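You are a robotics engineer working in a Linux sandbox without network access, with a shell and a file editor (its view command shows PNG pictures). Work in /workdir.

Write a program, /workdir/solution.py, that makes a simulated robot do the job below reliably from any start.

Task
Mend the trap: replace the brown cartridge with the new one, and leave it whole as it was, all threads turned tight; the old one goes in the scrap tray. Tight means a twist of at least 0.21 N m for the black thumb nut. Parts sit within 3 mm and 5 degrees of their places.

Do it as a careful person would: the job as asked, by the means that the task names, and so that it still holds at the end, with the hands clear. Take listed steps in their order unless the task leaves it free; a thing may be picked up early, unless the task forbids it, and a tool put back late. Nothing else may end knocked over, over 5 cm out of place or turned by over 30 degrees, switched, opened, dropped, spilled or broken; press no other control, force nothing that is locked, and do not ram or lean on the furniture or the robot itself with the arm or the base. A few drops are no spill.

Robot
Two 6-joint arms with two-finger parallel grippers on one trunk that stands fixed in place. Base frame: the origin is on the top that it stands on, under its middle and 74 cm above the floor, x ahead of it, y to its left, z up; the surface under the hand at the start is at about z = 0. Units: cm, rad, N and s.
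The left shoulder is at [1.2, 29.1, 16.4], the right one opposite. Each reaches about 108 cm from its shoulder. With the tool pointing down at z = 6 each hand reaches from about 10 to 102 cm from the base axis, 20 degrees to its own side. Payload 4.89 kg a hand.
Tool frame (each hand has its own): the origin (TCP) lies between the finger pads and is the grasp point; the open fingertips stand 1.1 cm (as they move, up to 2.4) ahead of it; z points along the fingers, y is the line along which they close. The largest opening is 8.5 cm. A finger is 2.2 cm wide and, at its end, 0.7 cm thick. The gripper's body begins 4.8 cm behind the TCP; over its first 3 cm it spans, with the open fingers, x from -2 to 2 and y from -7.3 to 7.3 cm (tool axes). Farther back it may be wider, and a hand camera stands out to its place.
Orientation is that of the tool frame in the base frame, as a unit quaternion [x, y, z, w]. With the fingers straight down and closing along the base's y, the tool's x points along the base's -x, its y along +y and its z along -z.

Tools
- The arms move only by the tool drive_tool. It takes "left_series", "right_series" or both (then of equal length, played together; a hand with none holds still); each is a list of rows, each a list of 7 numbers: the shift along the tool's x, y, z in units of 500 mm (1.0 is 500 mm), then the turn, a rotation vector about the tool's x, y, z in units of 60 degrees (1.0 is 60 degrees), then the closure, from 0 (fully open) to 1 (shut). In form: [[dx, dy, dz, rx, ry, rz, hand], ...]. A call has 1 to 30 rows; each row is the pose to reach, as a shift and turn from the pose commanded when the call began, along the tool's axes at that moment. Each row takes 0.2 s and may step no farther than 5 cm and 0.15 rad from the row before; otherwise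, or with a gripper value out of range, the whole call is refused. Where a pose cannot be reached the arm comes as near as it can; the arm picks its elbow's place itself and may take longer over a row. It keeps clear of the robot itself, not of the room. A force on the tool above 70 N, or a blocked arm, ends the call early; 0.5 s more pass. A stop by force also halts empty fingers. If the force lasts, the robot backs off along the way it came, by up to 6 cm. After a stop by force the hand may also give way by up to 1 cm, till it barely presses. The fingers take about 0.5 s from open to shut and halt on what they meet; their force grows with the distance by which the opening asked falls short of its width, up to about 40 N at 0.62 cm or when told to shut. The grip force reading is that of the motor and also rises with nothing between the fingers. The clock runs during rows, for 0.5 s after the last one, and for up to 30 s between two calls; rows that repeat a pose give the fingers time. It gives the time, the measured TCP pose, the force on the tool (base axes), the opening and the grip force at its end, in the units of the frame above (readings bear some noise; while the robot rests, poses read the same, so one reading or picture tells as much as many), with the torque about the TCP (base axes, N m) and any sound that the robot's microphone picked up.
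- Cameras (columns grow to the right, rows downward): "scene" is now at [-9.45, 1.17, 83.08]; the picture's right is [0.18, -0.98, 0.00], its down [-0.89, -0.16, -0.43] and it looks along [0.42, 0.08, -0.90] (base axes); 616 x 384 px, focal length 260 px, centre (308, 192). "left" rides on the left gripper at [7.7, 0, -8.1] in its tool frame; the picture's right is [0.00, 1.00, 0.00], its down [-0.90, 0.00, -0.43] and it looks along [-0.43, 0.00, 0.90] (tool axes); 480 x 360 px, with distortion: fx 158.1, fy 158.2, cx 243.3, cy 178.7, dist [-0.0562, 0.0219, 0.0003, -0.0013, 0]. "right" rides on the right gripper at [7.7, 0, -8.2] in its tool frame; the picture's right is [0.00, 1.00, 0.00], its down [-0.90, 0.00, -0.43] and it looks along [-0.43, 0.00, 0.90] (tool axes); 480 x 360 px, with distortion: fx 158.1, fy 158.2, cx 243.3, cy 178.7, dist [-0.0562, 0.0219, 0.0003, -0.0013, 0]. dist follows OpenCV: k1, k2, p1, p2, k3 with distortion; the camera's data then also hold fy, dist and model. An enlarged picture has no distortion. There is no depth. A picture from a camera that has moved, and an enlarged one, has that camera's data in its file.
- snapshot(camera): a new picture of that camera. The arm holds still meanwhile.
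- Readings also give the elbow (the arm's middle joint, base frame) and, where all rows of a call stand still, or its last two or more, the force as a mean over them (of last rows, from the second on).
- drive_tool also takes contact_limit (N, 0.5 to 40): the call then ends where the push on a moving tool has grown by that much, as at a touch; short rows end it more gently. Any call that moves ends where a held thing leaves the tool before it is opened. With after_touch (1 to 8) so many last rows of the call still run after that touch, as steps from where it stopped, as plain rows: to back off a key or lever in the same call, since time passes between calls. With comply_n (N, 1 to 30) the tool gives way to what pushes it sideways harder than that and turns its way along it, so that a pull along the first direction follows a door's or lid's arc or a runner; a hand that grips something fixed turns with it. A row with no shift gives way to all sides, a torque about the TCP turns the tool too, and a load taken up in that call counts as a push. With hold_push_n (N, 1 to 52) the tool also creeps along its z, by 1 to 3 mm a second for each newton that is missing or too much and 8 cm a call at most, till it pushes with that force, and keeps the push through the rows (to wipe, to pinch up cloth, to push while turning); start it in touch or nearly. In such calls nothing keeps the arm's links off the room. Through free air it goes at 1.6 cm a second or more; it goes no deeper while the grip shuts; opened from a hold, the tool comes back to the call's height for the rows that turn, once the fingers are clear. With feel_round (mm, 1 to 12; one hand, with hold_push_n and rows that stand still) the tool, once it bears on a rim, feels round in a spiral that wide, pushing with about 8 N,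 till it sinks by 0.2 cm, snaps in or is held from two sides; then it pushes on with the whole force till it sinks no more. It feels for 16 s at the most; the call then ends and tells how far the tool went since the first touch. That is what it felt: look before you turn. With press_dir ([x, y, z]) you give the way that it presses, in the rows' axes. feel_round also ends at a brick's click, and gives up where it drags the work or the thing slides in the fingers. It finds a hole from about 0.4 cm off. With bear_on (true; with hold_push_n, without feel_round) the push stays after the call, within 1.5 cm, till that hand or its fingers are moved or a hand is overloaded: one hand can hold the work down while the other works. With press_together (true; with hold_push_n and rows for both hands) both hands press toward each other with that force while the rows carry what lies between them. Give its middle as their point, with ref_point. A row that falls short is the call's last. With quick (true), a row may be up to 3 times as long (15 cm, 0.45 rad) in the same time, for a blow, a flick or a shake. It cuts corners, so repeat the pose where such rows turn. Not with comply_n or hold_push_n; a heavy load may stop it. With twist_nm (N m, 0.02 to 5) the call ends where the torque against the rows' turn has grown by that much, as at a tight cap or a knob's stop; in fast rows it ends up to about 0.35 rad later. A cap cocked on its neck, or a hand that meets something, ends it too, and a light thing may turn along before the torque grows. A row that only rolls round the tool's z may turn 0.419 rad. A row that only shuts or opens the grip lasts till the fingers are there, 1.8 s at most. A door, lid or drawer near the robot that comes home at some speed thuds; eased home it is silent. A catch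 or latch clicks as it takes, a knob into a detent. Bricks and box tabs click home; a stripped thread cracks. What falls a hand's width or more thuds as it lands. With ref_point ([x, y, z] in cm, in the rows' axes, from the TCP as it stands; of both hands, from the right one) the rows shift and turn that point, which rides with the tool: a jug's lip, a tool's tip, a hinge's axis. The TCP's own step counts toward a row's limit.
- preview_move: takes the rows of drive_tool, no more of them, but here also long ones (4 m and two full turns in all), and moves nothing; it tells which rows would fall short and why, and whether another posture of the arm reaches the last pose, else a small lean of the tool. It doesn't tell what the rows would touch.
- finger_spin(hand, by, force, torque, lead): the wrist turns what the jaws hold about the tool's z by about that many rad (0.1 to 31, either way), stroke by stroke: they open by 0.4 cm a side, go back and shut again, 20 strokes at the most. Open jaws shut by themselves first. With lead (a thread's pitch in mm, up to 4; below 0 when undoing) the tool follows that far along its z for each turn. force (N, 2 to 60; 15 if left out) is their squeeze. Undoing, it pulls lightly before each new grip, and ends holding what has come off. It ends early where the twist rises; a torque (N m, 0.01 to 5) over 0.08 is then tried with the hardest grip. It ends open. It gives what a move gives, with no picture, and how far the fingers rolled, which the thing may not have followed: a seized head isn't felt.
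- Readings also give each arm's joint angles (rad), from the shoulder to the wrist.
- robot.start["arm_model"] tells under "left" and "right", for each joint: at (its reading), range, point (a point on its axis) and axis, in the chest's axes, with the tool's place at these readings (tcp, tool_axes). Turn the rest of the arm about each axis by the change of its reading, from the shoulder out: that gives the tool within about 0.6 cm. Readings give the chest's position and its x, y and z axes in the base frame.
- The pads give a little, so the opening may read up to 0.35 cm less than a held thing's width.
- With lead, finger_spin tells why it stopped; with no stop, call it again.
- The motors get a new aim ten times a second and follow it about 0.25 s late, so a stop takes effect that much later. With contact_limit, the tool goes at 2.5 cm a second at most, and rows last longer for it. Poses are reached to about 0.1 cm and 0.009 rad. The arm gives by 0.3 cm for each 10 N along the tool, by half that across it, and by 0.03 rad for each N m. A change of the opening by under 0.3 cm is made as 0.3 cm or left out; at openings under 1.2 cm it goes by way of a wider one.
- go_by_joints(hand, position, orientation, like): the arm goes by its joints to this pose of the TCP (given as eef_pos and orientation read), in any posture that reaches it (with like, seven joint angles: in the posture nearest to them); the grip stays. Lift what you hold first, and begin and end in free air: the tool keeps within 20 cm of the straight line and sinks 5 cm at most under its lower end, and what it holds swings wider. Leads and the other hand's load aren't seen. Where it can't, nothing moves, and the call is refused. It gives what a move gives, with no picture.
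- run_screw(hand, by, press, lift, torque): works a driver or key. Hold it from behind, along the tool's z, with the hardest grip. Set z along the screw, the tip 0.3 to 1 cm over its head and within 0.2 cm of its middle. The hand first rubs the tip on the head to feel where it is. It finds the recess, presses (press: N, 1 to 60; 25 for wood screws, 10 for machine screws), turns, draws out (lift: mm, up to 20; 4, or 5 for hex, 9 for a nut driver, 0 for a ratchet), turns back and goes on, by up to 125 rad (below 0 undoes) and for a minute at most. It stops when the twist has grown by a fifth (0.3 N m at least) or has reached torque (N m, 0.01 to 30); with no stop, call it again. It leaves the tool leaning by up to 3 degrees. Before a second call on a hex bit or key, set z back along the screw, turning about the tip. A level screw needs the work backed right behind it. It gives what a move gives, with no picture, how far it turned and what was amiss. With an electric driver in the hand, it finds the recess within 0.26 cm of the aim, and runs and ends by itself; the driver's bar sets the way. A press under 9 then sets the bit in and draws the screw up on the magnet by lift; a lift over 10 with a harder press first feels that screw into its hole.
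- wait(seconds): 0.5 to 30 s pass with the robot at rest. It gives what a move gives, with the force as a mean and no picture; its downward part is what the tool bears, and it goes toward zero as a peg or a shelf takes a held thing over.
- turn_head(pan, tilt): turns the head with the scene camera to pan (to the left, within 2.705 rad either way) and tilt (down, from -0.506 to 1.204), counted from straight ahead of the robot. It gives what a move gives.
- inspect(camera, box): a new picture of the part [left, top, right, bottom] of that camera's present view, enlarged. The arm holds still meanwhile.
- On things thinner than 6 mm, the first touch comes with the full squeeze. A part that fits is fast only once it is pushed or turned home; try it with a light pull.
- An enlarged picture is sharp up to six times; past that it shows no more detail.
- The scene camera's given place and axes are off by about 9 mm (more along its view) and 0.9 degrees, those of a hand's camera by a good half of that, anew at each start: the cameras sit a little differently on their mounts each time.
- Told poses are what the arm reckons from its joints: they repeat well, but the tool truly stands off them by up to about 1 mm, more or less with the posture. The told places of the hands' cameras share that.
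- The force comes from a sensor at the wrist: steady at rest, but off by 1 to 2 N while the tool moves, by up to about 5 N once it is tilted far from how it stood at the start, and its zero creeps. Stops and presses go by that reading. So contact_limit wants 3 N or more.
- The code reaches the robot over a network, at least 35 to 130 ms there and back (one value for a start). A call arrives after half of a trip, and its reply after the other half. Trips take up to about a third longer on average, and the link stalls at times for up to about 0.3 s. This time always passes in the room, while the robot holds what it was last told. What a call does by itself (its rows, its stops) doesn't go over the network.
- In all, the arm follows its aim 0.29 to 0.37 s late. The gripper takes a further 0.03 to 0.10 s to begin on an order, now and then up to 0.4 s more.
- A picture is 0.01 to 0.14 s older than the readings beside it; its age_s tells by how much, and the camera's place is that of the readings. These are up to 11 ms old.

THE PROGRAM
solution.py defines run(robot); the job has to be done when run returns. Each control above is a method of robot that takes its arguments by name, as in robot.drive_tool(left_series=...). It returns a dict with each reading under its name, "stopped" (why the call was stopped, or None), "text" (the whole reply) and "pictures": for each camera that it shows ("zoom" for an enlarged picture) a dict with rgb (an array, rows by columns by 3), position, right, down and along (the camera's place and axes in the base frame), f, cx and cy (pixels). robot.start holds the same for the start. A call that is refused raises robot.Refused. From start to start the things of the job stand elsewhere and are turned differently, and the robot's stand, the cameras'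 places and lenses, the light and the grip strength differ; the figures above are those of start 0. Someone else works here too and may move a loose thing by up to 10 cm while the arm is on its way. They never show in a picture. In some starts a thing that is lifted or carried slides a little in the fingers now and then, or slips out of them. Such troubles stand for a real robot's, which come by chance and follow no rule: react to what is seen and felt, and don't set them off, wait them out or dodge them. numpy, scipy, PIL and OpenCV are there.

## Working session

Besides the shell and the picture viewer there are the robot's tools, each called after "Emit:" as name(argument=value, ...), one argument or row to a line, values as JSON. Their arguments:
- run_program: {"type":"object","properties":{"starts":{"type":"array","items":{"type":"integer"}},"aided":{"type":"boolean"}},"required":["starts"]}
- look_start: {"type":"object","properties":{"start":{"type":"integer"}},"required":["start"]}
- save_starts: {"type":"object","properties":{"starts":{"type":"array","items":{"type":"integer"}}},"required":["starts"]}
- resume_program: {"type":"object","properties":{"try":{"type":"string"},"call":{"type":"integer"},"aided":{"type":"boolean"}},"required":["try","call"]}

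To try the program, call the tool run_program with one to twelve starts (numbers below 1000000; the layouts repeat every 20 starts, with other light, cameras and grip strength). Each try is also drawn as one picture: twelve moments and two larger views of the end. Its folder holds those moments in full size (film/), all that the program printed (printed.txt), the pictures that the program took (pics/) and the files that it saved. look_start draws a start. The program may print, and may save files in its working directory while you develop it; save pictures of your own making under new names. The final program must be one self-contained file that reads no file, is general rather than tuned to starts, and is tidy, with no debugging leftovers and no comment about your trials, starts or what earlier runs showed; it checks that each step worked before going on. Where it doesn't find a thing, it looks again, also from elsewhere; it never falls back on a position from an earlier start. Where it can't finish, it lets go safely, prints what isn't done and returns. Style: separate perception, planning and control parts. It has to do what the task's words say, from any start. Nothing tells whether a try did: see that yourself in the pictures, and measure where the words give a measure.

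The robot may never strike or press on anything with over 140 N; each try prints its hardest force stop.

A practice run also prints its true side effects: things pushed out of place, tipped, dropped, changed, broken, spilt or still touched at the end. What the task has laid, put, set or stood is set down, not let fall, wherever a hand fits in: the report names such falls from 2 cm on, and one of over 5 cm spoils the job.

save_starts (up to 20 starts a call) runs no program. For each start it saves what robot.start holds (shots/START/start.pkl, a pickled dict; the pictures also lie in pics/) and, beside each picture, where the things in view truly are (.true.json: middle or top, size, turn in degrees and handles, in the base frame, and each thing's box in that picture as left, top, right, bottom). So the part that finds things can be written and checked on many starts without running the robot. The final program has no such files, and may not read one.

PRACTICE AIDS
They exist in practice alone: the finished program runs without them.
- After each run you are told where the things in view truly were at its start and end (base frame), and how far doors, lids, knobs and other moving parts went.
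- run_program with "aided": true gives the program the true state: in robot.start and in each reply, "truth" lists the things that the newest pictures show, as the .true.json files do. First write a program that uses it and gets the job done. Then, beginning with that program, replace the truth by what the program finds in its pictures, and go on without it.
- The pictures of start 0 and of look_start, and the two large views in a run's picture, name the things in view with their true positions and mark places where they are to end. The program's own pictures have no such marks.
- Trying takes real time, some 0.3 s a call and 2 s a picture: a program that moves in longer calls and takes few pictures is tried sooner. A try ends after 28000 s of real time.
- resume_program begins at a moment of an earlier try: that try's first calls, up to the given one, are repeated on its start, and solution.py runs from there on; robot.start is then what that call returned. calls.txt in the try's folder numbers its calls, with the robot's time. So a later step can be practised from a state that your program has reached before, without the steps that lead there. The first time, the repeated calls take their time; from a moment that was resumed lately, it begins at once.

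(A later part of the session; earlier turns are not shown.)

```bash
cd /workdir && cat src/f_job.py
```

```text
# ======================================================================================
# The job
# ======================================================================================

LEFT_REST, RIGHT_ASIDE = np.array([50.0, 36.0, 44.0]), np.array([46.0, -30.0, 38.0])
WORKPLACE, WORK_REACH = np.array([28.0, 0.0, 0.0]), 42.0     # the bench in front of the robot
HIGH, LOOKOUT, OVERVIEW = 34.0, 26.0, 21.0                   # heights of the grasp point
SURE = 0.6                                                   # the likeness that counts as seen
TIGHT = 0.21
ATTEMPTS = 6


@dataclass(eq=False)
class Part:
    """A part and where it is: on the trap, lying about, in the hand, or lost if none of these."""
    kind: Kind
    side: int = 0               # which stud a nut belongs on
    foot: float = None          # the height of its foot while it is on the trap
    solid: Solid = None         # its pose while it lies about
    place: np.ndarray = None    # where it was last known to be
    threaded: bool = False

    @property
    def fitted(self):
        return self.foot is not None

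    @property
    def parked(self):
        return (self.solid is not None and self.solid.upright
                and self.solid.centre[2] < self.kind.half[2] + 0.1)

    def forget(self, place):
        self.foot, self.solid, self.place, self.threaded = None, None, place, False


class Job:
    def __init__(self, robot):
        self.robot = robot
        self.hand, self.left = Hand(robot, "right"), Hand(robot, "left")
        self.eyes = Eyes(robot, self.hand)
        self.nuts = [Part(NUT, side, NUT.seat) for side in (-1, 1)]
        self.bar, self.hood, self.old = (Part(kind, 0, kind.seat) for kind in (BAR, HOOD, OLD))
        self.new = Part(NEW)
        self.parts = [*self.nuts, self.bar, self.hood, self.old, self.new]
        self.trap = self.tray = self.bench = self.carried = None
        self.easy_yaw = 0.0     # the yaw in the middle of the wrist's range over the trap

    def steps(self):
        first, second = self.nuts
        return [("find the trap", self.survey),
                ("take off the first nut", lambda: self.lay_aside(first)),
                ("take off the second nut", lambda: self.lay_aside(second)),
                ("take off the clamp bar", lambda: self.lay_aside(self.bar)),
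                ("take off the hood", lambda: self.lay_aside(self.hood)),
                ("put the brown cartridge in the scrap tray", self.scrap),
                ("fit the new cartridge", lambda: self.fit(self.new)),
                ("fit the hood", lambda: self.fit(self.hood)),
                ("fit the clamp bar", lambda: self.fit(self.bar)),
                ("put on the second nut", lambda: self.start_nut(second)),
                ("put on the first nut", lambda: self.start_nut(first)),
                ("turn both nuts tight", self.fasten),
                ("check the trap and the scrap tray", self.check)]

    # ---- What stands where ------------------------------------------------------------

    def seat(self, part):
        return self.trap.stud(part.side)

    def solids(self, without=None):
        parts = [part.kind.standing(self.seat(part), part.foot, self.trap.yaw) if part.fitted else part.solid
                 for part in self.parts if part is not without]
        return self.trap.base() + self.trap.studs() + [solid for solid in parts if solid is not None]

    def room(self, without=None):
        return self.bench.including(self.solids(without), self.tray)

    def survey(self):
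        hand = self.hand
        self.left.move(at(self.left.aim, max(self.left.aim[2], HIGH)), 0.0)
        self.left.move(LEFT_REST, 0.0)
        hand.move(at(hand.aim, max(hand.aim[2], HIGH)), 0.0)
        for pan, tilt in ((0.0, 1.15), (0.5, 1.0), (-0.5, 1.0)):
            if apart(hand.aim, RIGHT_ASIDE) > 10:
                hand.move(RIGHT_ASIDE, 0.0)
            self.eyes.turn_head(pan, tilt)
            centre = spin(pan) @ WORKPLACE
            scene = self.eyes.from_head(centre, 0.66 * WORK_REACH)
            rough = [calibrate([scene], trap, np.full(6, 1e-5), [0.8, 0.8, 0.1])[1:]
                     for trap in spot_traps(scene, centre, WORK_REACH)]
            rough = [trap for trap, share in sorted(rough, key=lambda entry: -entry[1]) if share > 0.8]
            if any(self.measure_trap(trap) for trap in rough[:2]):
                break
        else:
            raise Setback("the trap is not in sight")
        self.eyes.scene_mount = calibrate([scene], self.trap, SCENE_MOUNT_ERROR, [1e-4] * 3)[0]
        self.tray = find_tray(scene, centre, WORK_REACH) or self.tray
        sightings = find_parts(scene, NEW, self.trap.place, WORK_REACH, self.solids())
        self.new.solid = sightings[0][1] if sightings and sightings[0][0] > SURE else None
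        known = self.solids() + ([self.tray] if self.tray else [])
        self.bench = Room.from_bare(*bare_bench(scene, centre, WORK_REACH, known))
        for part in self.parts:
            part.place = self.seat(part)

    def measure_trap(self, rough):
        """Look at the trap from all round, and fit its pose and the hand camera's mount."""
        hand, eyes = self.hand, self.eyes
        hand.jaws(FULL_OPENING)
        hand.move(at(hand.aim, max(hand.aim[2], HIGH)), hand.yaw)
        hand.move(at(rough.place, HIGH), rough.yaw - np.pi / 2)
        hand.move(at(rough.place, 26.0))
        eyes.hand_mount = np.zeros(6)
        views = [eyes.from_hand(at(rough.place, 7.0), 13.0)]
        _, trap, share = calibrate(views, rough, np.full(6, 1e-5), [1.5, 1.5, 0.05])
        if share < 0.6:
            return False
        for quarter, along, across in ((-2, 0, 0), (-1, -4, -3), (-1, 4, -3), (0, 0, 0), (1, 0, 0)):
            hand.move(None, trap.yaw + quarter * np.pi / 2)
            hand.move(at(trap.place + spin(trap.yaw) @ (along, across, 0), 19.0))
            views.append(eyes.from_hand(at(trap.place, 9.0), 8.5))
        mount, trap, share = calibrate(views, trap, HAND_MOUNT_ERROR, [0.7, 0.7, 0.03])
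        if share < 0.75:
            return False
        eyes.hand_mount, self.trap, self.easy_yaw = mount, trap, np.mean(hand.roll_range())
        return True

    def sight(self, part, view, place, reach):
        """Find a part within reach of a place in a view, and note where it is."""
        others = [other.solid for other in self.parts if other is not part and other.solid is not None]
        for match, solid in find_parts(view, part.kind, place, reach, self.solids(part)):
            if match > SURE and all(apart(solid.centre, other.centre) > 2 for other in others):
                part.solid, part.place = solid, solid.centre
                return True
        return False

    def refresh(self, view):
        """Note in passing whether any part that lies about has been moved."""
        for part in self.parts:
            if part.solid is not None and view.takes_in(part.solid, self.solids(part)):
                if not self.sight(part, view, part.solid.centre, 1.5):
                    self.sight(part, view, part.solid.centre, 12.0)

    def views_round(self, place):
        """Views of a place from two sides, of the whole bench, and then of the bench bit by bit."""
        corners = [self.trap.place + (x, y, 0) for x in (8, -10) for y in (-14, 14)]
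        for number, spot in enumerate([place, place] + corners + corners):
            yaw = self.easy_yaw + np.pi / 2 * (-1) ** (number + (number > 5))
            if number == 2:
                self.travel(RIGHT_ASIDE, 0.0, RIGHT_ASIDE[2])
                yield self.eyes.from_head(WORKPLACE, 0.66 * WORK_REACH), WORKPLACE, WORK_REACH
            for stand in (spot, (spot + self.trap.place) / 2):
                if self.can_go(at(stand, LOOKOUT), yaw):
                    self.travel(stand, yaw, LOOKOUT)
                    yield self.eyes.from_hand(at(spot, 2.0), 17.0), spot, 19.0
                    break

    def search(self, part):
        return any(self.sight(part, *look) for look in self.views_round(part.place))

    def feel_for(self, part):
        """Feel whether a part is at its place on the trap, seated or not."""
        kind = part.kind
        self.travel(self.seat(part), self.trap_yaw(), TRAP_TOP + kind.height + TIP + 1.0)
        foot = self.height_at(self.seat(part), kind.seat + kind.height) - kind.height
        part.foot = foot if foot > kind.seat - 0.3 else None
        return part.fitted

    def locate(self, part):
        """Find a part whose place is not known, by sight or by touch, whichever is likelier first."""
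        if part.fitted or part.solid is not None:
            return
        ways = [self.search, self.feel_for]
        if apart(part.place, self.seat(part)) < 1.5:
            ways.reverse()
        if not any(way(part) for way in ways):
            raise Setback(f"the {part.kind.name} is not to be found")

    # ---- Moving about -----------------------------------------------------------------

    def rise(self, z):
        if self.hand.aim[2] < z - 0.05:
            self.hand.move(at(self.hand.aim, z), step=2.5)

    def travel(self, position, yaw, z=None):
        """Go to above a position, high enough for the hand and its load to pass over the trap.
        A wide turn is made at the end of the way that is farther from the trap."""
        hand = self.hand
        z = z or TRAP_TOP + 2.0 + (self.carried.kind.hang if self.carried else TIP)
        self.rise(z)
        there = at(position, hand.aim[2])
        if abs(yaw - hand.yaw) > 0.8:
            early = float(np.clip(yaw, *hand.roll_range()))
            if (self.carried and apart(there, self.trap.place) < apart(hand.aim, self.trap.place)
                    and hand.reaches([(hand.aim, early, 0.0), (there, yaw, 0.0)])):
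                hand.move(None, early)
            else:
                hand.move(there, hand.yaw + np.clip(yaw - hand.yaw, -0.8, 0.8))
                hand.move(None, yaw)
        if apart(hand.aim, there) + abs(yaw - hand.yaw) > 1e-3:
            hand.move(there, yaw)
        if hand.aim[2] > z + 0.05:
            hand.move(at(position, z))

    def can_go(self, position, yaw, margin=0.5):
        """Whether the arm gets over a position and down to it, with a margin to all sides."""
        hand = self.hand
        top = max(hand.aim[2], OVERVIEW, position[2])
        stops = [at(position, z) for z in np.linspace(top, position[2], 6)]
        stops += [at(position, z) + margin * spin(angle)[:, 0]
                  for z in (position[2], (top + position[2]) / 2) for angle in np.radians([0, 90, 180, 270])]
        return hand.reaches([(at(hand.aim, top), hand.yaw, 0.0)] + [(stop, yaw, 0.0) for stop in stops])

    def choose_yaw(self, part, position, options):
        for yaw in ranked_yaws(self.room(part), position, part.kind.opening, options, self.hand.yaw)[:12]:
            if self.can_go(position, yaw):
                return yaw
        return None

    def trap_yaw(self):
        """The yaw at which the fingers close across the line of the studs."""
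        return float(min(aligned_yaws(self.trap.yaw), key=lambda yaw: abs(yaw - self.easy_yaw)))

    def height_at(self, place, expected):
        """Feel with the shut fingertips how high the top is at a place."""
        hand = self.hand
        self.rise(expected + TIP + 3.0)
        hand.jaws(0)
        hand.move(at(place, hand.aim[2]))
        hand.lower(expected + TIP - 0.6, limit=5)
        height = hand.position[2] - TIP
        self.rise(hand.aim[2] + 1.5)
        return height

    # ---- Picking up and setting down --------------------------------------------------

    def take(self, part):
        self.locate(part)
        if not part.fitted:
            self.fetch(part)
        elif part.kind is NUT:
            self.unscrew(part)
        else:
            self.lift_off(part)

    def pick(self, part, position):
        hand, kind = self.hand, part.kind
        hand.move(at(position, hand.aim[2]))
        hand.settle()
        part.forget(position)
        if hand.lower(position[2], limit=5, slow=0) or not hand.grip(kind.width):
            raise Setback(f"the fingers did not get hold of the {kind.name}")
        self.carried = part

    def lift_off(self, part):
        hand, kind = self.hand, part.kind
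        self.travel(self.trap.place, self.trap_yaw())
        hand.jaws(FULL_OPENING)
        self.pick(part, at(self.trap.place, part.foot + kind.hang))
        if hand.glide(hand.aim + 3.0 * UP, step=0.5, contact_limit=20):
            raise Setback(f"the {kind.name} sticks")

    def fetch(self, part):
        """Take a part that lies about, looking again on the way in case it has been moved."""
        hand, kind = self.hand, part.kind
        hand.jaws(kind.opening)
        for _ in range(4):
            place = part.solid.centre
            options = YAWS if kind.round else aligned_yaws(heading(part.solid.axes[:, 0]))
            yaw = self.choose_yaw(part, at(place, kind.hang), options)
            if yaw is None:
                break
            self.travel(place, yaw, OVERVIEW)
            view = self.eyes.from_hand(place, 14.0)
            self.refresh(view)
            if not self.sight(part, view, place, 12.0):
                break
            if apart(part.solid.centre, place) > 1.0:
                continue
            place = part.solid.centre
            hand.move(at(place, hand.aim[2]))
            if hand.lower(kind.height + 6.0, slow=0):
                break
            if not self.sight(part, self.eyes.from_hand(place, max(kind.half) + 3.0), place, 1.5):
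                continue
            if not kind.round:
                hand.move(None, hand.yaw + wrap(heading(part.solid.axes[:, 0]) - hand.yaw, np.pi))
            return self.pick(part, at(part.solid.centre, kind.hang))
        part.forget(part.solid.centre)
        raise Setback(f"the hand cannot get at the {kind.name}")

    def set_down(self, position, yaw):
        """Lower the carried part until it stands, and let go of it."""
        hand, part = self.hand, self.carried
        self.travel(position, yaw)
        hand.lower(position[2] - 0.8)
        if hand.position[2] > position[2] + 1.5:
            raise Setback(f"something lies where the {part.kind.name} should go")
        hand.jaws(part.kind.opening)
        part.solid = part.kind.standing(hand.aim, position[2] - part.kind.hang, hand.yaw)
        part.place, self.carried = hand.aim, None
        self.rise(part.solid.corners()[:, 2].max() + TIP + 2)

    def parking_spot(self, part):
        """Where to set a part down, leaving room for those that are yet to come off the trap."""
        room = self.room(part).including([self.tray] if self.tray else [])
        booked = [drum(4.5, 0.0, 1.0, self.new.solid.centre)] if self.new.solid is not None else []
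        later = [other for other in (self.hood, self.bar) if other.fitted and self.old.fitted]
        for other in [other for other in later if other is not part] + [part]:
            spots = islice(parking_spots(room, booked, other.kind, self.trap.place), 60)
            spot = next((spot for spot in spots if self.can_go(*spot, margin=1.5)), None)
            booked += [finger_room(other.kind, *spot)] if spot else []
        if spot is None:
            raise Setback(f"there is no room for the {part.kind.name}")
        return spot

    def lay_aside(self, part):
        """Bring a part from wherever it is to stand on a free spot of the bench."""
        self.locate(part)
        if part.parked:
            return
        if part.fitted:
            self.travel(self.seat(part), self.trap_yaw(), OVERVIEW)
            self.refresh(self.eyes.from_hand(self.trap.place, 22.0))
        spot = self.parking_spot(part)
        self.take(part)
        self.set_down(*spot)

    def tray_spot(self):
        for x, y in ((0, 0), (0, -1), (1, -1), (-1, -1), (1, 0), (-1, 0), (0, 1), (1, 1), (-1, 1)):
            position = at(self.tray.to_base(np.array([4.0 * x, 2.0 * y, 0])), TRAY_FLOOR + OLD.hang)
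            yaw = self.choose_yaw(self.old, position, aligned_yaws(heading(self.tray.axes[:, 0]), np.pi / 2))
            if yaw is not None:
                return position, yaw
        raise Setback("the scrap tray is out of reach")

    def sight_tray(self, view, place, reach):
        tray = find_tray(view, place, reach + TRAY_HALF[0])
        self.tray = tray or self.tray
        return tray is not None

    def scrap(self):
        if not self.tray and not any(self.sight_tray(*look) for look in self.views_round(self.trap.place)):
            raise Setback("the scrap tray is not to be found")
        position, yaw = self.tray_spot()
        self.take(self.old)
        for _ in range(3):
            self.travel(position, yaw)
            place = self.tray.centre
            self.sight_tray(self.eyes.from_hand(place, 18.0), place, 14.0)
            if apart(self.tray.centre, place) < 1.0:
                break
            position, yaw = self.tray_spot()
        self.set_down(position, yaw)

    # ---- Fitting parts ----------------------------------------------------------------

    def captive(self):
        """Whether the held part is stopped to both sides, as in its seat."""
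        sideways = 0.35 * self.hand.aim_axes[:, 1]
        return self.hand.pull(sideways) + self.hand.pull(-sideways) > 5.0

    def insert(self, part, yaw, foot):
        """Take a part and lower it into its seat, feeling for the seat if it stops short."""
        hand, kind, place = self.hand, part.kind, self.seat(part)
        self.lay_aside(part)
        self.fetch(part)
        self.travel(place, yaw)
        hand.settle()
        if not hand.lower(foot + kind.hang - 0.4, limit=5, slow=3.5):
            raise Setback(f"the {kind.name} met nothing")
        if hand.position[2] > foot + kind.hang + 0.15:
            hand.feel_in()
            hand.glide(hand.aim + 0.25 * UP)
            if apart(hand.position, place) > 0.7 or not self.captive():
                raise Setback(f"the {kind.name} did not go into its seat")

    def fit(self, part):
        kind = part.kind
        self.insert(part, self.trap_yaw(), kind.seat)
        self.hand.jaws(kind.opening)
        part.foot, part.place, self.carried = kind.seat, self.trap.place, None
        top = kind.seat + kind.height
        if abs(self.height_at(self.trap.place, top) - top) > 0.3:
            part.forget(self.trap.place)
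            raise Setback(f"the {kind.name} does not sit right")

    # ---- The nuts ---------------------------------------------------------------------

    def grip_nut(self, nut, by):
        """Grip a nut on its stud, with the wrist set so that it can turn it by so much."""
        hand, position = self.hand, at(self.seat(nut), nut.foot + NUT.hang)
        there = apart(hand.aim, position) < 0.5 and hand.aim[2] < position[2] + 1.0
        low, high = hand.roll_range()
        if there and hand.held_width and low - 0.1 < hand.yaw + by < high + 0.1:
            return
        hand.jaws(NUT.opening)
        if not there:
            self.travel(position, np.clip(hand.yaw, self.easy_yaw - 2.2, self.easy_yaw + 2.2))
            low, high = hand.roll_range()
        hand.move(None, np.clip(hand.yaw, low - min(by, 0), high - max(by, 0)))
        blocked = not there and hand.lower(position[2], limit=5, slow=0)
        if not blocked and np.abs(hand.position - position).max() > 0.1:
            hand.resync(hand.yaw)
            hand.move(position)
        if blocked or not hand.grip(NUT.width + 0.05):
            nut.forget(position)
            raise Setback("the fingers did not get hold of the nut")

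    def turn_nut(self, nut, by, **guards):
        """Turn a nut (anticlockwise, which undoes it, if above 0). Returns why it stopped, if it did."""
        self.grip_nut(nut, by)
        start = self.hand.yaw
        stopped = self.hand.roll(start + by, THREAD_PITCH, **guards)
        risen = (self.hand.yaw - start) * THREAD_PITCH / (2 * np.pi)
        nut.foot = float(np.clip(nut.foot + risen, NUT.seat, THREAD_START))
        return stopped

    def on_thread(self):
        return self.hand.pull(0.3 * UP) > 4.0

    def unscrew(self, nut):
        hand = self.hand
        for _ in range(12):
            self.turn_nut(nut, 2 * STROKE)
            if nut.foot > THREAD_START - 1.5 * THREAD_PITCH and not self.on_thread():
                if not hand.glide(hand.aim + 1.5 * UP, step=0.25, contact_limit=8):
                    nut.forget(hand.aim)
                    self.carried = nut
                    return
        raise Setback("the nut does not come off")

    def start_nut(self, nut):
        """Set a nut on its stud and turn it until it has caught the thread."""
        hand = self.hand
        if nut.threaded:
            return
        self.insert(nut, self.easy_yaw + 2.0, THREAD_START)
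        hand.glide(hand.aim - 0.12 * UP)
        hand.roll(hand.roll_range()[0], THREAD_PITCH, twist_nm=0.2)
        self.carried = None
        for _ in range(3):
            nut.foot = THREAD_START - 0.05
            self.grip_nut(nut, -2 * STROKE)
            hand.glide(hand.aim - 0.1 * UP)
            if self.turn_nut(nut, -2 * STROKE, twist_nm=0.2):
                raise Setback("the nut sits askew on its thread")
            nut.threaded = self.on_thread()
            if nut.threaded:
                return
        raise Setback("the nut does not catch the thread")

    def run_down(self, nut, lowest=None):
        """Run a nut down to about a height, or else to just where it begins to bear."""
        for _ in range(12):
            if lowest and nut.foot < lowest + 0.5 * THREAD_PITCH:
                return
            if self.turn_nut(nut, -2 * STROKE, twist_nm=0.16):
                self.turn_nut(nut, 1.0)
                if self.turn_nut(nut, -1.4, step=0.05, twist_nm=0.1):
                    return
        nut.threaded = False
        raise Setback("the nut does not come to bear")

    def level(self):
        """Bring both nuts to just above the level bar. The bar rocks on the hood, so each nut's
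        seat is felt while the other nut stands a like way above its own."""
        first, second = self.nuts
        self.run_down(first, NUT.seat + 0.2)
        for nut, back in ((second, 3.2), (first, 2.2), (second, 0.5)):
            self.run_down(nut)
            self.turn_nut(nut, back)
        self.turn_nut(first, 0.5 - 2.2)

    def fasten(self):
        """Turn the nuts tight by turns, a little at a time, so that they share the load."""
        for nut in self.nuts:
            self.start_nut(nut)
        self.level()
        self.hand.jaws(NUT.opening)
        for nut in self.nuts:
            if abs(self.height_at(self.seat(nut), TRAP_TOP) - TRAP_TOP) > 0.3:
                nut.forget(self.seat(nut))
                raise Setback("a nut is not down on the bar")
        for by in (0.4, 0.3, 0.25, 0.25, 0.25):
            if all([self.turn_nut(nut, -by, step=0.05, twist_nm=2.5 * TIGHT) for nut in self.nuts]):
                break
        for _ in range(4):
            self.hand.jaws(NUT.opening)
            if all([self.turn_nut(nut, -0.3, step=0.04, twist_nm=1.5 * TIGHT) for nut in self.nuts]):
                return
        raise Setback("the nuts do not get tight")

    # ---- Ending -----------------------------------------------------------------------

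    def check(self):
        self.withdraw()
        self.travel(self.trap.place, self.trap_yaw() - np.pi / 2, OVERVIEW)
        view = self.eyes.from_hand(at(self.trap.place, 9.0), 8.5)
        if trap_support(view, self.trap, (4, 5, 6), 4) < 0.7:
            raise Setback("the trap does not look whole")

    def withdraw(self, z=OVERVIEW):
        """Let go of whatever the fingers rest on, and go up."""
        hand = self.hand
        if hand.closure == 1 and hand.width > 0.5:
            hand.jaws(hand.width + 1.5)
        self.rise(z)

    def recover(self):
        """After a setback, get the hand empty and clear."""
        hand, part = self.hand, self.carried
        hand.rest()
        hand.resync(hand.yaw)
        if part and not hand.held_width:
            part.forget(hand.position)
            self.carried = None
        if self.carried:
            self.rise(OVERVIEW)
            self.set_down(*self.parking_spot(part))
        self.withdraw()

    def attempt(self, step):
        """Do a step, trying again after setbacks. Returns the last setback if it never works."""
        trouble = None
        for _ in range(ATTEMPTS):
            try:
                if trouble:
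                    self.recover()
                return step()
            except (Setback, self.robot.Refused) as setback:
                trouble = setback
        return trouble

    def let_go(self):
        """Put down what is still in the hand, and get the hand clear."""
        if self.carried and self.attempt(self.recover):
            self.attempt(lambda: self.hand.lower(TIP + 0.2) and None)
            self.carried = None
        self.attempt(lambda: self.withdraw(HIGH))


def run(robot):
    job = Job(robot)
    steps = job.steps()
    for number, (_, step) in enumerate(steps):
        trouble = job.attempt(step)
        if trouble:
            print(f"Stopped: {trouble}. Not done: {'; '.join(name for name, _ in steps[number:])}.")
            break
    job.let_go()
```

```bash
cd /workdir && cat dev/build.sh dev/spy.py dev/measure.py dev/topple.py dev/sub.py; cat tmp/lyv.py tmp/dims.py tmp/tq.py; ls runs; ls shots/0 shots/0/pics
```

```text
#!/bin/bash
# build.sh [spy|cheat|final] [extra files]
cd /workdir; m=$1; shift
cat src/a_model.py src/b_see.py src/c_parts.py src/d_plan.py src/e_ctl.py src/f_job.py > solution.py
if [ "$m" != final ]; then cat dev/spy.py >> solution.py; [ "$m" = cheat ] && echo "_CHEAT = True" >> solution.py || echo "_CHEAT = False" >> solution.py; for f in "$@"; do cat $f >> solution.py; done; fi
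python3 -m py_compile solution.py && wc -l solution.py


# ---------------- development only ----------------
import json as _json, traceback as _tb, time as _time
_log = open('log.txt', 'w'); _pics = open('pics.jsonl', 'w')
def _say(*a): print(*a, file=_log, flush=True)
_NAMES = {'black thumb nut': 'nut', 'red clamp bar': 'bar', 'clear trap hood': 'hood', 'brown cartridge': 'old', 'new cartridge': 'new', 'scrap tray': 'tray'}
class _Spy:
    def __init__(s, robot): s.r = robot; s.start = robot.start; s.Refused = robot.Refused; s.n = 0; s.truth = []; s.t = 0; s.job = None
    def __getattr__(s, name):
        f = getattr(s.r, name)
        def call(**kw):
            r = f(**kw); s.n += 1; s.t = r.get('time', s.t)
            rows = kw.get('right_series'); g = {k: v for k, v in kw.items() if not k.endswith('series')}
            extra = [l for l in r['text'].split('\n') if not l.startswith(('left', 'right', 'chest', 'head', 'time'))]
            if name == 'inspect':
                s.truth = [x for x in r.get('truth', []) if x['name'] in _NAMES and 'centre' in x]
                z = r['pictures']['zoom']; h = s.job.hand; e = s.job.eyes
                _pics.write(_json.dumps(dict(n=s.n, camera=kw['camera'], eye=list(z['position']), f=z['f'], cx=z['cx'], truth=s.truth, pos=h.position.tolist(), axes=h.axes.tolist(), width=h.width,
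                    mount=(e.scene_mount if kw['camera'] == 'scene' else e.hand_mount).tolist(), trap=s.job.trap and [*s.job.trap.place[:2], s.job.trap.yaw]), default=float) + '\n'); _pics.flush()
                _say(f'  {s.n} inspect', kw['camera'], [(_NAMES[x['name']], x['centre'], x['yaw'], x['tilt']) for x in s.truth])
            elif name == 'preview_move':
                if 'every row' not in r['text']: _say(f'  {s.n} preview', r['text'][:150])
            elif 'right_eef_pos' in r:
                _say(f'  {s.n} t={s.t} {name[:5]} {len(rows) if rows else ""} {g or ""} p={r["right_eef_pos"]} j7={r["right_joint angles"][6]:.2f} w={r["right_width"]} F={r.get("right_mean force", r["right_contact_force"])} Tz={r["right_torque"][2]}', str(extra)[:330] if extra else '')
            return r
        return call
def _trace(cls, names, result=False):
    for n in names:
        def w(f=getattr(cls, n), n=n):
            def g(self, *a, **k):
                show = lambda x: x.kind.name if isinstance(x, Part) else np.round(x, 2).tolist() if isinstance(x, (np.ndarray, float)) else '' if isinstance(x, View) else str(x)[:80]
                if not result: _say(f'> {n}', *[show(x) for x in a])
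                r = f(self, *a, **k)
                if result: _say(f'= {n}', *[show(x) for x in a], '->', show(r))
                return r
            return g
        setattr(cls, n, w())
_trace(Job, [n for n in ('lay_aside', 'scrap', 'fit', 'fetch', 'set_down', 'insert', 'start_nut', 'run_down', 'level', 'fasten', 'check', 'search', 'feel_for', 'recover', 'pick', 'tip_over', 'unscrew', 'lift_off', 'turn_nut', 'let_go', 'refresh') if hasattr(Job, n)])
_sinit = Exception.__init__
def _sb(self, msg): _sinit(self, msg); _say('! SETBACK', msg); _setbacks.append(f'{_spy.n}:{msg}')
Setback.__init__ = _sb; _setbacks = []
_trace(Job, ['height_at', 'measure_trap', 'choose_yaw', 'parking_spot'], True); _trace(Hand, ['pull'], True)
_find, _cal, _run, _init = find_parts, calibrate, run, Job.__init__
def find_parts(view, kind, *a, **k):
    S = _find(view, kind, *a, **k)
    _say('# find', kind.name, [(round(float(q), 2), np.round(s.centre, 2).tolist()) for q, s in S[:2]])
    if _CHEAT:
        key = {NUT: 'nut', BAR: 'bar', HOOD: 'hood', OLD: 'old', NEW: 'new'}[kind]
        T = [x for x in _spy.truth if _NAMES[x['name']] == key and apart(x['centre'], a[0]) <= a[1] and x['centre'][2] < kind.height and not x['tilt']]
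        good = [(q, s) for q, s in S if q > SURE and any(apart(x['centre'], s.centre) < 0.25 for x in T)]
        if len(good) < len(T) or any(q > SURE for q, s in S[len(good):]): _say('# WRONG', kind.name)
        S = good + [(0.99, kind.standing(x['centre'], 0, np.radians(x['yaw']))) for x in T if all(apart(x['centre'], s.centre) > 1 for q, s in good)]
    return S
def calibrate(views, *a):
    r = _cal(views, *a); _say('# cal', len(views), np.round(r[0], 3).tolist(), np.round(r[1].place[:2], 2).tolist(), round(r[1].yaw, 3), round(r[2], 2)); return r
def _init2(self, robot): _spy.job = self; _init(self, robot)
Job.__init__ = _init2
def run(robot):
    global _spy
    _spy = _Spy(robot)
    try:
        _run(_spy)
        if _setbacks: print(_setbacks[:6])
    except Exception as e:
        _say(_tb.format_exc()); print('EXC', repr(e)[:200])
        try:
            h = _spy.job.hand; _spy.inspect(camera='right', box=[0, 0, 480, 360]); h.jaws(h.width + 1.4); h.move(at(h.aim, 25)); _spy.inspect(camera='right', box=[0, 0, 480, 360]); h.move(at(h.aim, 36)); h.move(RIGHT_ASIDE); _spy.job.eyes.from_head(WORKPLACE, 28)
        except Exception as e: _say(_tb.format_exc())

_turn = Job.turn_nut
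def _turn2(self, nut, by, **k):
    r = _turn(self, nut, by, **k)
    if abs(by) < 5 and _CHEAT: self.eyes.from_hand(self.hand.position - 2 * UP, 12)
    return r
Job.turn_nut = _turn2
_check = Job.check
def _check2(self):
    _check(self); h = self.hand; out = []
    for nut in self.nuts:
        h.jaws(NUT.opening); self.grip_nut(nut, -2); T = []
        for k in range(14):
            h.roll(h.yaw - 0.008); T.append(self.robot.wait(seconds=0.5)['right_torque'][2])
        self.eyes.from_hand(h.position - 2 * UP, 12); out.append([round(-t * 100) for t in T])
    for nut in self.nuts:
        h.jaws(NUT.opening); self.grip_nut(nut, -2)
        r = self.robot.finger_spin(hand='right', by=1.0, force=60, torque=0.35, lead=1.25); h.note(r); h.held_width = None; h.closure = 1 - h.width / FULL_OPENING; h.rest(); h.resync(h.yaw); self.eyes.from_hand(h.position - 2 * UP, 12)
    for nut in self.nuts[:1]:
        h.jaws(NUT.opening); self.grip_nut(nut, 2); T = []
        for k in range(14):
            h.roll(h.yaw + 0.008); T.append(self.robot.wait(seconds=0.5)['right_torque'][2])
        self.eyes.from_hand(h.position - 2 * UP, 12); out.append([round(t * 100) for t in T])
    _say('TORQUES', out)
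Job.check = _check2

def _topple(self):
    h = self.hand; rng = np.random.default_rng(int(abs(self.new.solid.centre[0]) * 10))
    def drop(part):
        self.take(part); spot, yaw = self.parking_spot(part)
        for spot, yaw in islice(parking_spots(self.room(part).including([self.tray]), [], HOOD, self.trap.place), 60):
            if h.reaches([(at(h.aim, 23), h.yaw, 0), (at(spot, 23), yaw, 0), (at(spot, 23), yaw, 1.3), (at(spot, 16), yaw, 1.3)]) and self.room(part).clearance(at(spot, 16), yaw, 7, 1.3)[0] > 1: break
        else: return self.set_down(spot, yaw)
        self.travel(spot, yaw, 23); h.move(None, None, 1.3); h.lower(16, slow=0); h.jaws(8.5); self.carried = None; h.rest(); h.move(at(h.aim, 24)); h.move(None, None, 0.0)
        self.eyes.from_hand(at(spot, 2), 17)
        key = {NUT: 'nut', BAR: 'bar', HOOD: 'hood', OLD: 'old', NEW: 'new'}[part.kind]
        T = sorted([x for x in _spy.truth if _NAMES[x['name']] == key], key=lambda x: apart(x['centre'], spot))
        if T:
            c = np.array(T[0]['centre']); part.solid = drum(3.5, 0, 5, c)
            for y in (self.easy_yaw - 1.5, self.easy_yaw, self.easy_yaw + 1.5):
                if self.can_go(at(c, 14), y): self.travel(c, y, OVERVIEW); self.eyes.from_hand(c, 14); last = y
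            h.jaws(part.kind.opening); h.lower(c[2] + 10.0, slow=0); self.eyes.from_hand(c, max(part.kind.half) + 3); self.rise(OVERVIEW)
    self.refresh = lambda view: None
    for part in (self.nuts[0], self.nuts[1], self.bar, self.hood, self.old, self.new):
        try:
            if part is self.nuts[1] or part is self.bar: self.take(part); self.set_down(at(self.tray.centre + (4.5 * (part is self.bar) - 2.5, -1, 0), 3.0), np.pi / 2)
            else: drop(part)
        except Setback: pass
        if self.carried: h.jaws(8.5); self.carried = None
    for look in self.views_round(self.trap.place): pass
_steps = Job.steps
Job.steps = lambda self: [("survey", self.survey), ("topple", lambda: _topple(self))] if int(round(self.robot.start["right_eef_pos"][0] * 100)) % 2 else _steps(self)
def sub(f,a,b):
    f='/workdir/src/'+f+'.py' if '/' not in f else f
    s=open(f).read(); assert s.count(a)==1,(f,a,s.count(a)); open(f,'w').write(s.replace(a,b))
import sys; sys.path.insert(0,'dev')
from lab import *
g=load(*ALL); rows={}
for d in sorted(glob.glob('runs/017_start*')):
    R=[r for r in shots(d,g) if r['camera']=='right']
    for r in R:
        for t in r['truth']:
            k=KEY.get(t['name']); c=np.array(t['centre'])
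            if k and c[2]<4 and np.hypot(*(c-r['pos'])[:2])<1.5 and r['pos'][2]<15 and r['width']>4.2 and (t['tilt'] or k=='NUT'): rows.setdefault(k,[]).append((d,r,t))
ims=[]
for k,L in rows.items():
    L=sorted(L,key=lambda e:-e[2]['tilt'])[:6 if k!='NUT' else 6]
    for d,r,t in L:
        v=r['view'](); c=np.array(t['centre']); p=v.project(c); s=v.scale(c)*{'NUT':2.8,'HOOD':6}.get(k,4.7); N=212
        M=np.array([[2*s/N,0,p[0]-s],[0,2*s/N,p[1]-s]]); im=cv2.warpAffine(show(v,gain=None if k!='NUT' else 330/np.quantile(v.image,0.9)),M,(N,N),flags=cv2.WARP_INVERSE_MAP|cv2.INTER_CUBIC)
        label(im,f"{d[-7:]} {k} tilt{t['tilt']}"); ims.append(im)
    while len(ims)%6: ims.append(ims[-1]*0)
sheet(ims,6)
import sys; sys.path.insert(0,'dev')
from lab import *
g=load(*ALL); globals().update(g); ims=[]
def crop(d,k,tilt,solids,S,idx=-1,zmax=15):
    L=[(r,t) for r in shots('runs/'+d,g) if r['camera']=='right' for t in r['truth'] if KEY.get(t['name'])==k and t['tilt']==tilt and t['centre'][2]<4 and r['pos'][2]<zmax and np.hypot(*(np.array(t['centre'])-r['pos'])[:2])<1.5 and r['width']>0]
    r,t=L[idx]; v=r['view'](); c=np.array(t['centre']); p=v.project(c); s=v.scale(c)*S; N=420
    M=np.array([[2*s/N,0,p[0]-s],[0,2*s/N,p[1]-s]]); im=cv2.warpAffine(show(v,gain=260/np.quantile(v.image,0.9)),M,(N,N),flags=cv2.WARP_INVERSE_MAP|cv2.INTER_CUBIC)
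    for so in solids(c,t):
        dots(im,(v.project(so.to_base(so.edges(v.eye,0.2)[0]))-p+s)*N/(2*s),(255,0,255))
    label(im,f"{d} {k} {t['yaw']} {t['centre']}"); ims.append(im)
def lie(r,a,b,c,yaw): 
    ax=spin(np.radians(yaw))@Rotation.from_rotvec([0,np.pi/2,0]).as_matrix(); return Solid(np.array([r,r,(b-a)/2]),True,c+ax[:,2]*(a+b)/2,ax)
crop('017_start1','NUT',0,lambda c,t:[drum(1.47,0.55,1.8,c)],2.6)
crop('017_start0','NUT',180,lambda c,t:[drum(1.47,0,1.25,c),drum(0.8,1.25,1.8,c)],2.6,0,30)
crop('017_start6','NUT',90,lambda c,t:[lie(1.47,-0.35,0.9,c,45),lie(0.8,-0.9,-0.35,c,45)],2.6)
crop('017_start14','HOOD',180,lambda c,t:[drum(2.9,0,7,c),drum(2.9,5.6,6.1,c)],6)
crop('017_start1','HOOD',0,lambda c,t:[drum(2.9,0,7,c),drum(2.9,0.9,1.4,c)],6)
crop('017_start6','NEW',90,lambda c,t:[lie(2,-2.75,2.75,c,t['yaw'])],4.5)
sheet(ims,3)
import re,sys,ast
for s in sys.argv[1:]:
    L=open(f'runs/{s}/log.txt').read().split('\n'); i=[k for k,l in enumerate(L) if l.startswith('> level')]
    if not i: continue
    out=[]; last=''; prev=None; cur=''
    for l in L[i[0]:]:
        if l.startswith('> turn_nut'): cur=f"{float(l.split()[-1])*57.3:.0f}"; last=''
        elif l.startswith(('> level','> check','= height','! ')): out.append('|'+l[2:7])
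        m=re.search(r"twist_nm': ([\d.]+)\}.*Tz=([-\d.]+)(.*)",l)
        if m: last='S' if 'torque grew' in m[3] else ''
        if ' finge ' in l: cur='spin'
        if 'inspect right' in l:
            T=ast.literal_eval(l[l.index('['):]); n=[a for y,a in sorted([(t[1][1],t[2]) for t in T if t[0]=='nut'])]
            if prev and len(n)==2: d=[int((a-b+180)%360-180) for a,b in zip(n,prev)]; out.append(f"{cur}{last}:{d[0]},{d[1]}"); cur=last=''
            prev=n
    print(s,' '.join(out))
002_start0
003_start0
004_start0
005_start0
006_start0
007_start0
008_start0
009_start0
010_start1
010_start11
010_start12
010_start13
010_start17
010_start19
010_start2
010_start4
010_start5
010_start7
010_start8
010_start9
011_start0
011_start7
012_start0
012_start3
013_start11
013_start2
014_start11
015_start10
015_start11
015_start12
015_start14
015_start15
015_start17
015_start2
015_start3
015_start5
015_start6
015_start8
015_start9
016_start5
017_start0
017_start1
017_start13
017_start14
017_start16
017_start19
017_start2
017_start3
017_start4
017_start5
017_start6
017_start7
shots/0:
pics
start.pkl

shots/0/pics:
000_left.json
000_left.png
000_left.true.json
000_right.json
000_right.png
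000_right.true.json
000_scene.json
000_scene.png
000_scene.true.json
```

View /workdir/start0/pics/000_scene.png

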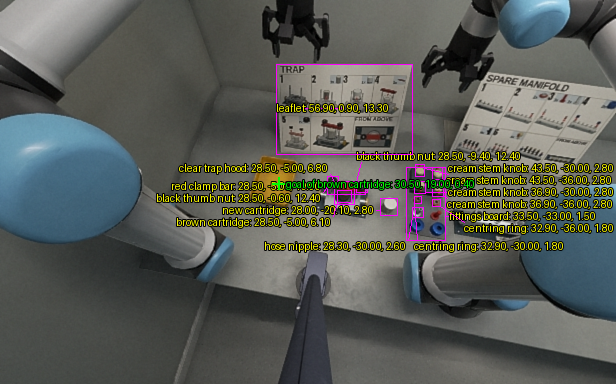

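```bash
cd /workdir && cat dev/lab.py && sed -i 's/)\[:2\])<1.5 and r\[.width.\]>0\]/)[:2])<(1.5 if zmax<20 else 6) and r["width"]>0]/' tmp/dims.py && python3 tmp/dims.py
```

```text
import sys, json, glob, os, numpy as np, cv2
sys.path.insert(0,'/workdir/src')
def pic(f):
    f=f[:-4] if f.endswith('.png') else f
    p=json.load(open(f+'.json')); p['rgb']=cv2.imread(f+'.png')[:,:,::-1].copy(); return p
def load(*names):
    g={}
    for n in names: exec(compile(open(f'/workdir/src/{n}.py').read(),n,'exec'),g)
    return g
def sheet(ims,cols,out='/workdir/tmp/a.png',w=None):
    if w: ims=[cv2.resize(i,(w,int(round(i.shape[0]*w/i.shape[1]))),interpolation=cv2.INTER_AREA) for i in ims]
    H=max(i.shape[0] for i in ims); W=max(i.shape[1] for i in ims); o=[]
    for i in ims:
        c=np.zeros((H,W,3),np.uint8); c[:i.shape[0],:i.shape[1]]=i if i.ndim==3 else i[...,None]; o.append(c)
    while len(o)%cols: o.append(np.zeros_like(o[0]))
    cv2.imwrite(out,np.vstack([np.hstack(o[i:i+cols]) for i in range(0,len(o),cols)])[:,:,::-1])
def dots(im,uv,col,k=1):
    for p in np.reshape(uv,(-1,2)):
        if np.all(np.isfinite(p)) and np.abs(p).max()<5000: cv2.circle(im,(int(round((p[0]+.5)*k*16-8)),int(round((p[1]+.5)*k*16-8))),16,col,-1,cv2.LINE_AA,4)
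def label(im,s,y=14): cv2.putText(im,s,(3,y),0,0.45,(255,255,0),1,cv2.LINE_AA)
KEY={'black thumb nut':'NUT','red clamp bar':'BAR','clear trap hood':'HOOD','brown cartridge':'OLD','new cartridge':'NEW'}
def shots(d,g):
    """records of a spied run with their View"""
    fs=sorted(glob.glob(d+'/pics/*_zoom.png')); R=[json.loads(l) for l in open(d+'/pics.jsonl')]; fs=fs[len(fs)-len(R):]
    for f,r in zip(fs,R):
        r['file']=f
        r['view']=lambda r=r,f=f: g['View'](pic(f),np.array(r['mount']),g['finger_solids'](np.array(r['pos']),np.array(r['axes']),r['width']) if r['camera']!='scene' else ())
    return R
def show(v,k=1,gain=None):
    im=v.image*(gain or min(3,170/np.quantile(v.image,0.9))); im=np.clip(im,0,255).astype(np.uint8)
    return cv2.resize(im,None,fx=k,fy=k,interpolation=cv2.INTER_CUBIC) if k!=1 else im
ALL=('a_model','b_see','c_parts','d_plan','e_ctl','f_job')Traceback (most recent call last):
  File "/workdir/tmp/dims.py", line 14, in <module>
    crop('017_start0','NUT',180,lambda c,t:[drum(1.47,0,1.25,c),drum(0.8,1.25,1.8,c)],2.6,0,30)
    ~~~~^^^^^^^^^^^^^^^^^^^^^^^^^^^^^^^^^^^^^^^^^^^^^^^^^^^^^^^^^^^^^^^^^^^^^^^^^^^^^^^^^^^^^^^
  File "/workdir/tmp/dims.py", line 6, in crop
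    r,t=L[idx]; v=r['view'](); c=np.array(t['centre']); p=v.project(c); s=v.scale(c)*S; N=420
        ~^^^^^
IndexError: list index out of range
```

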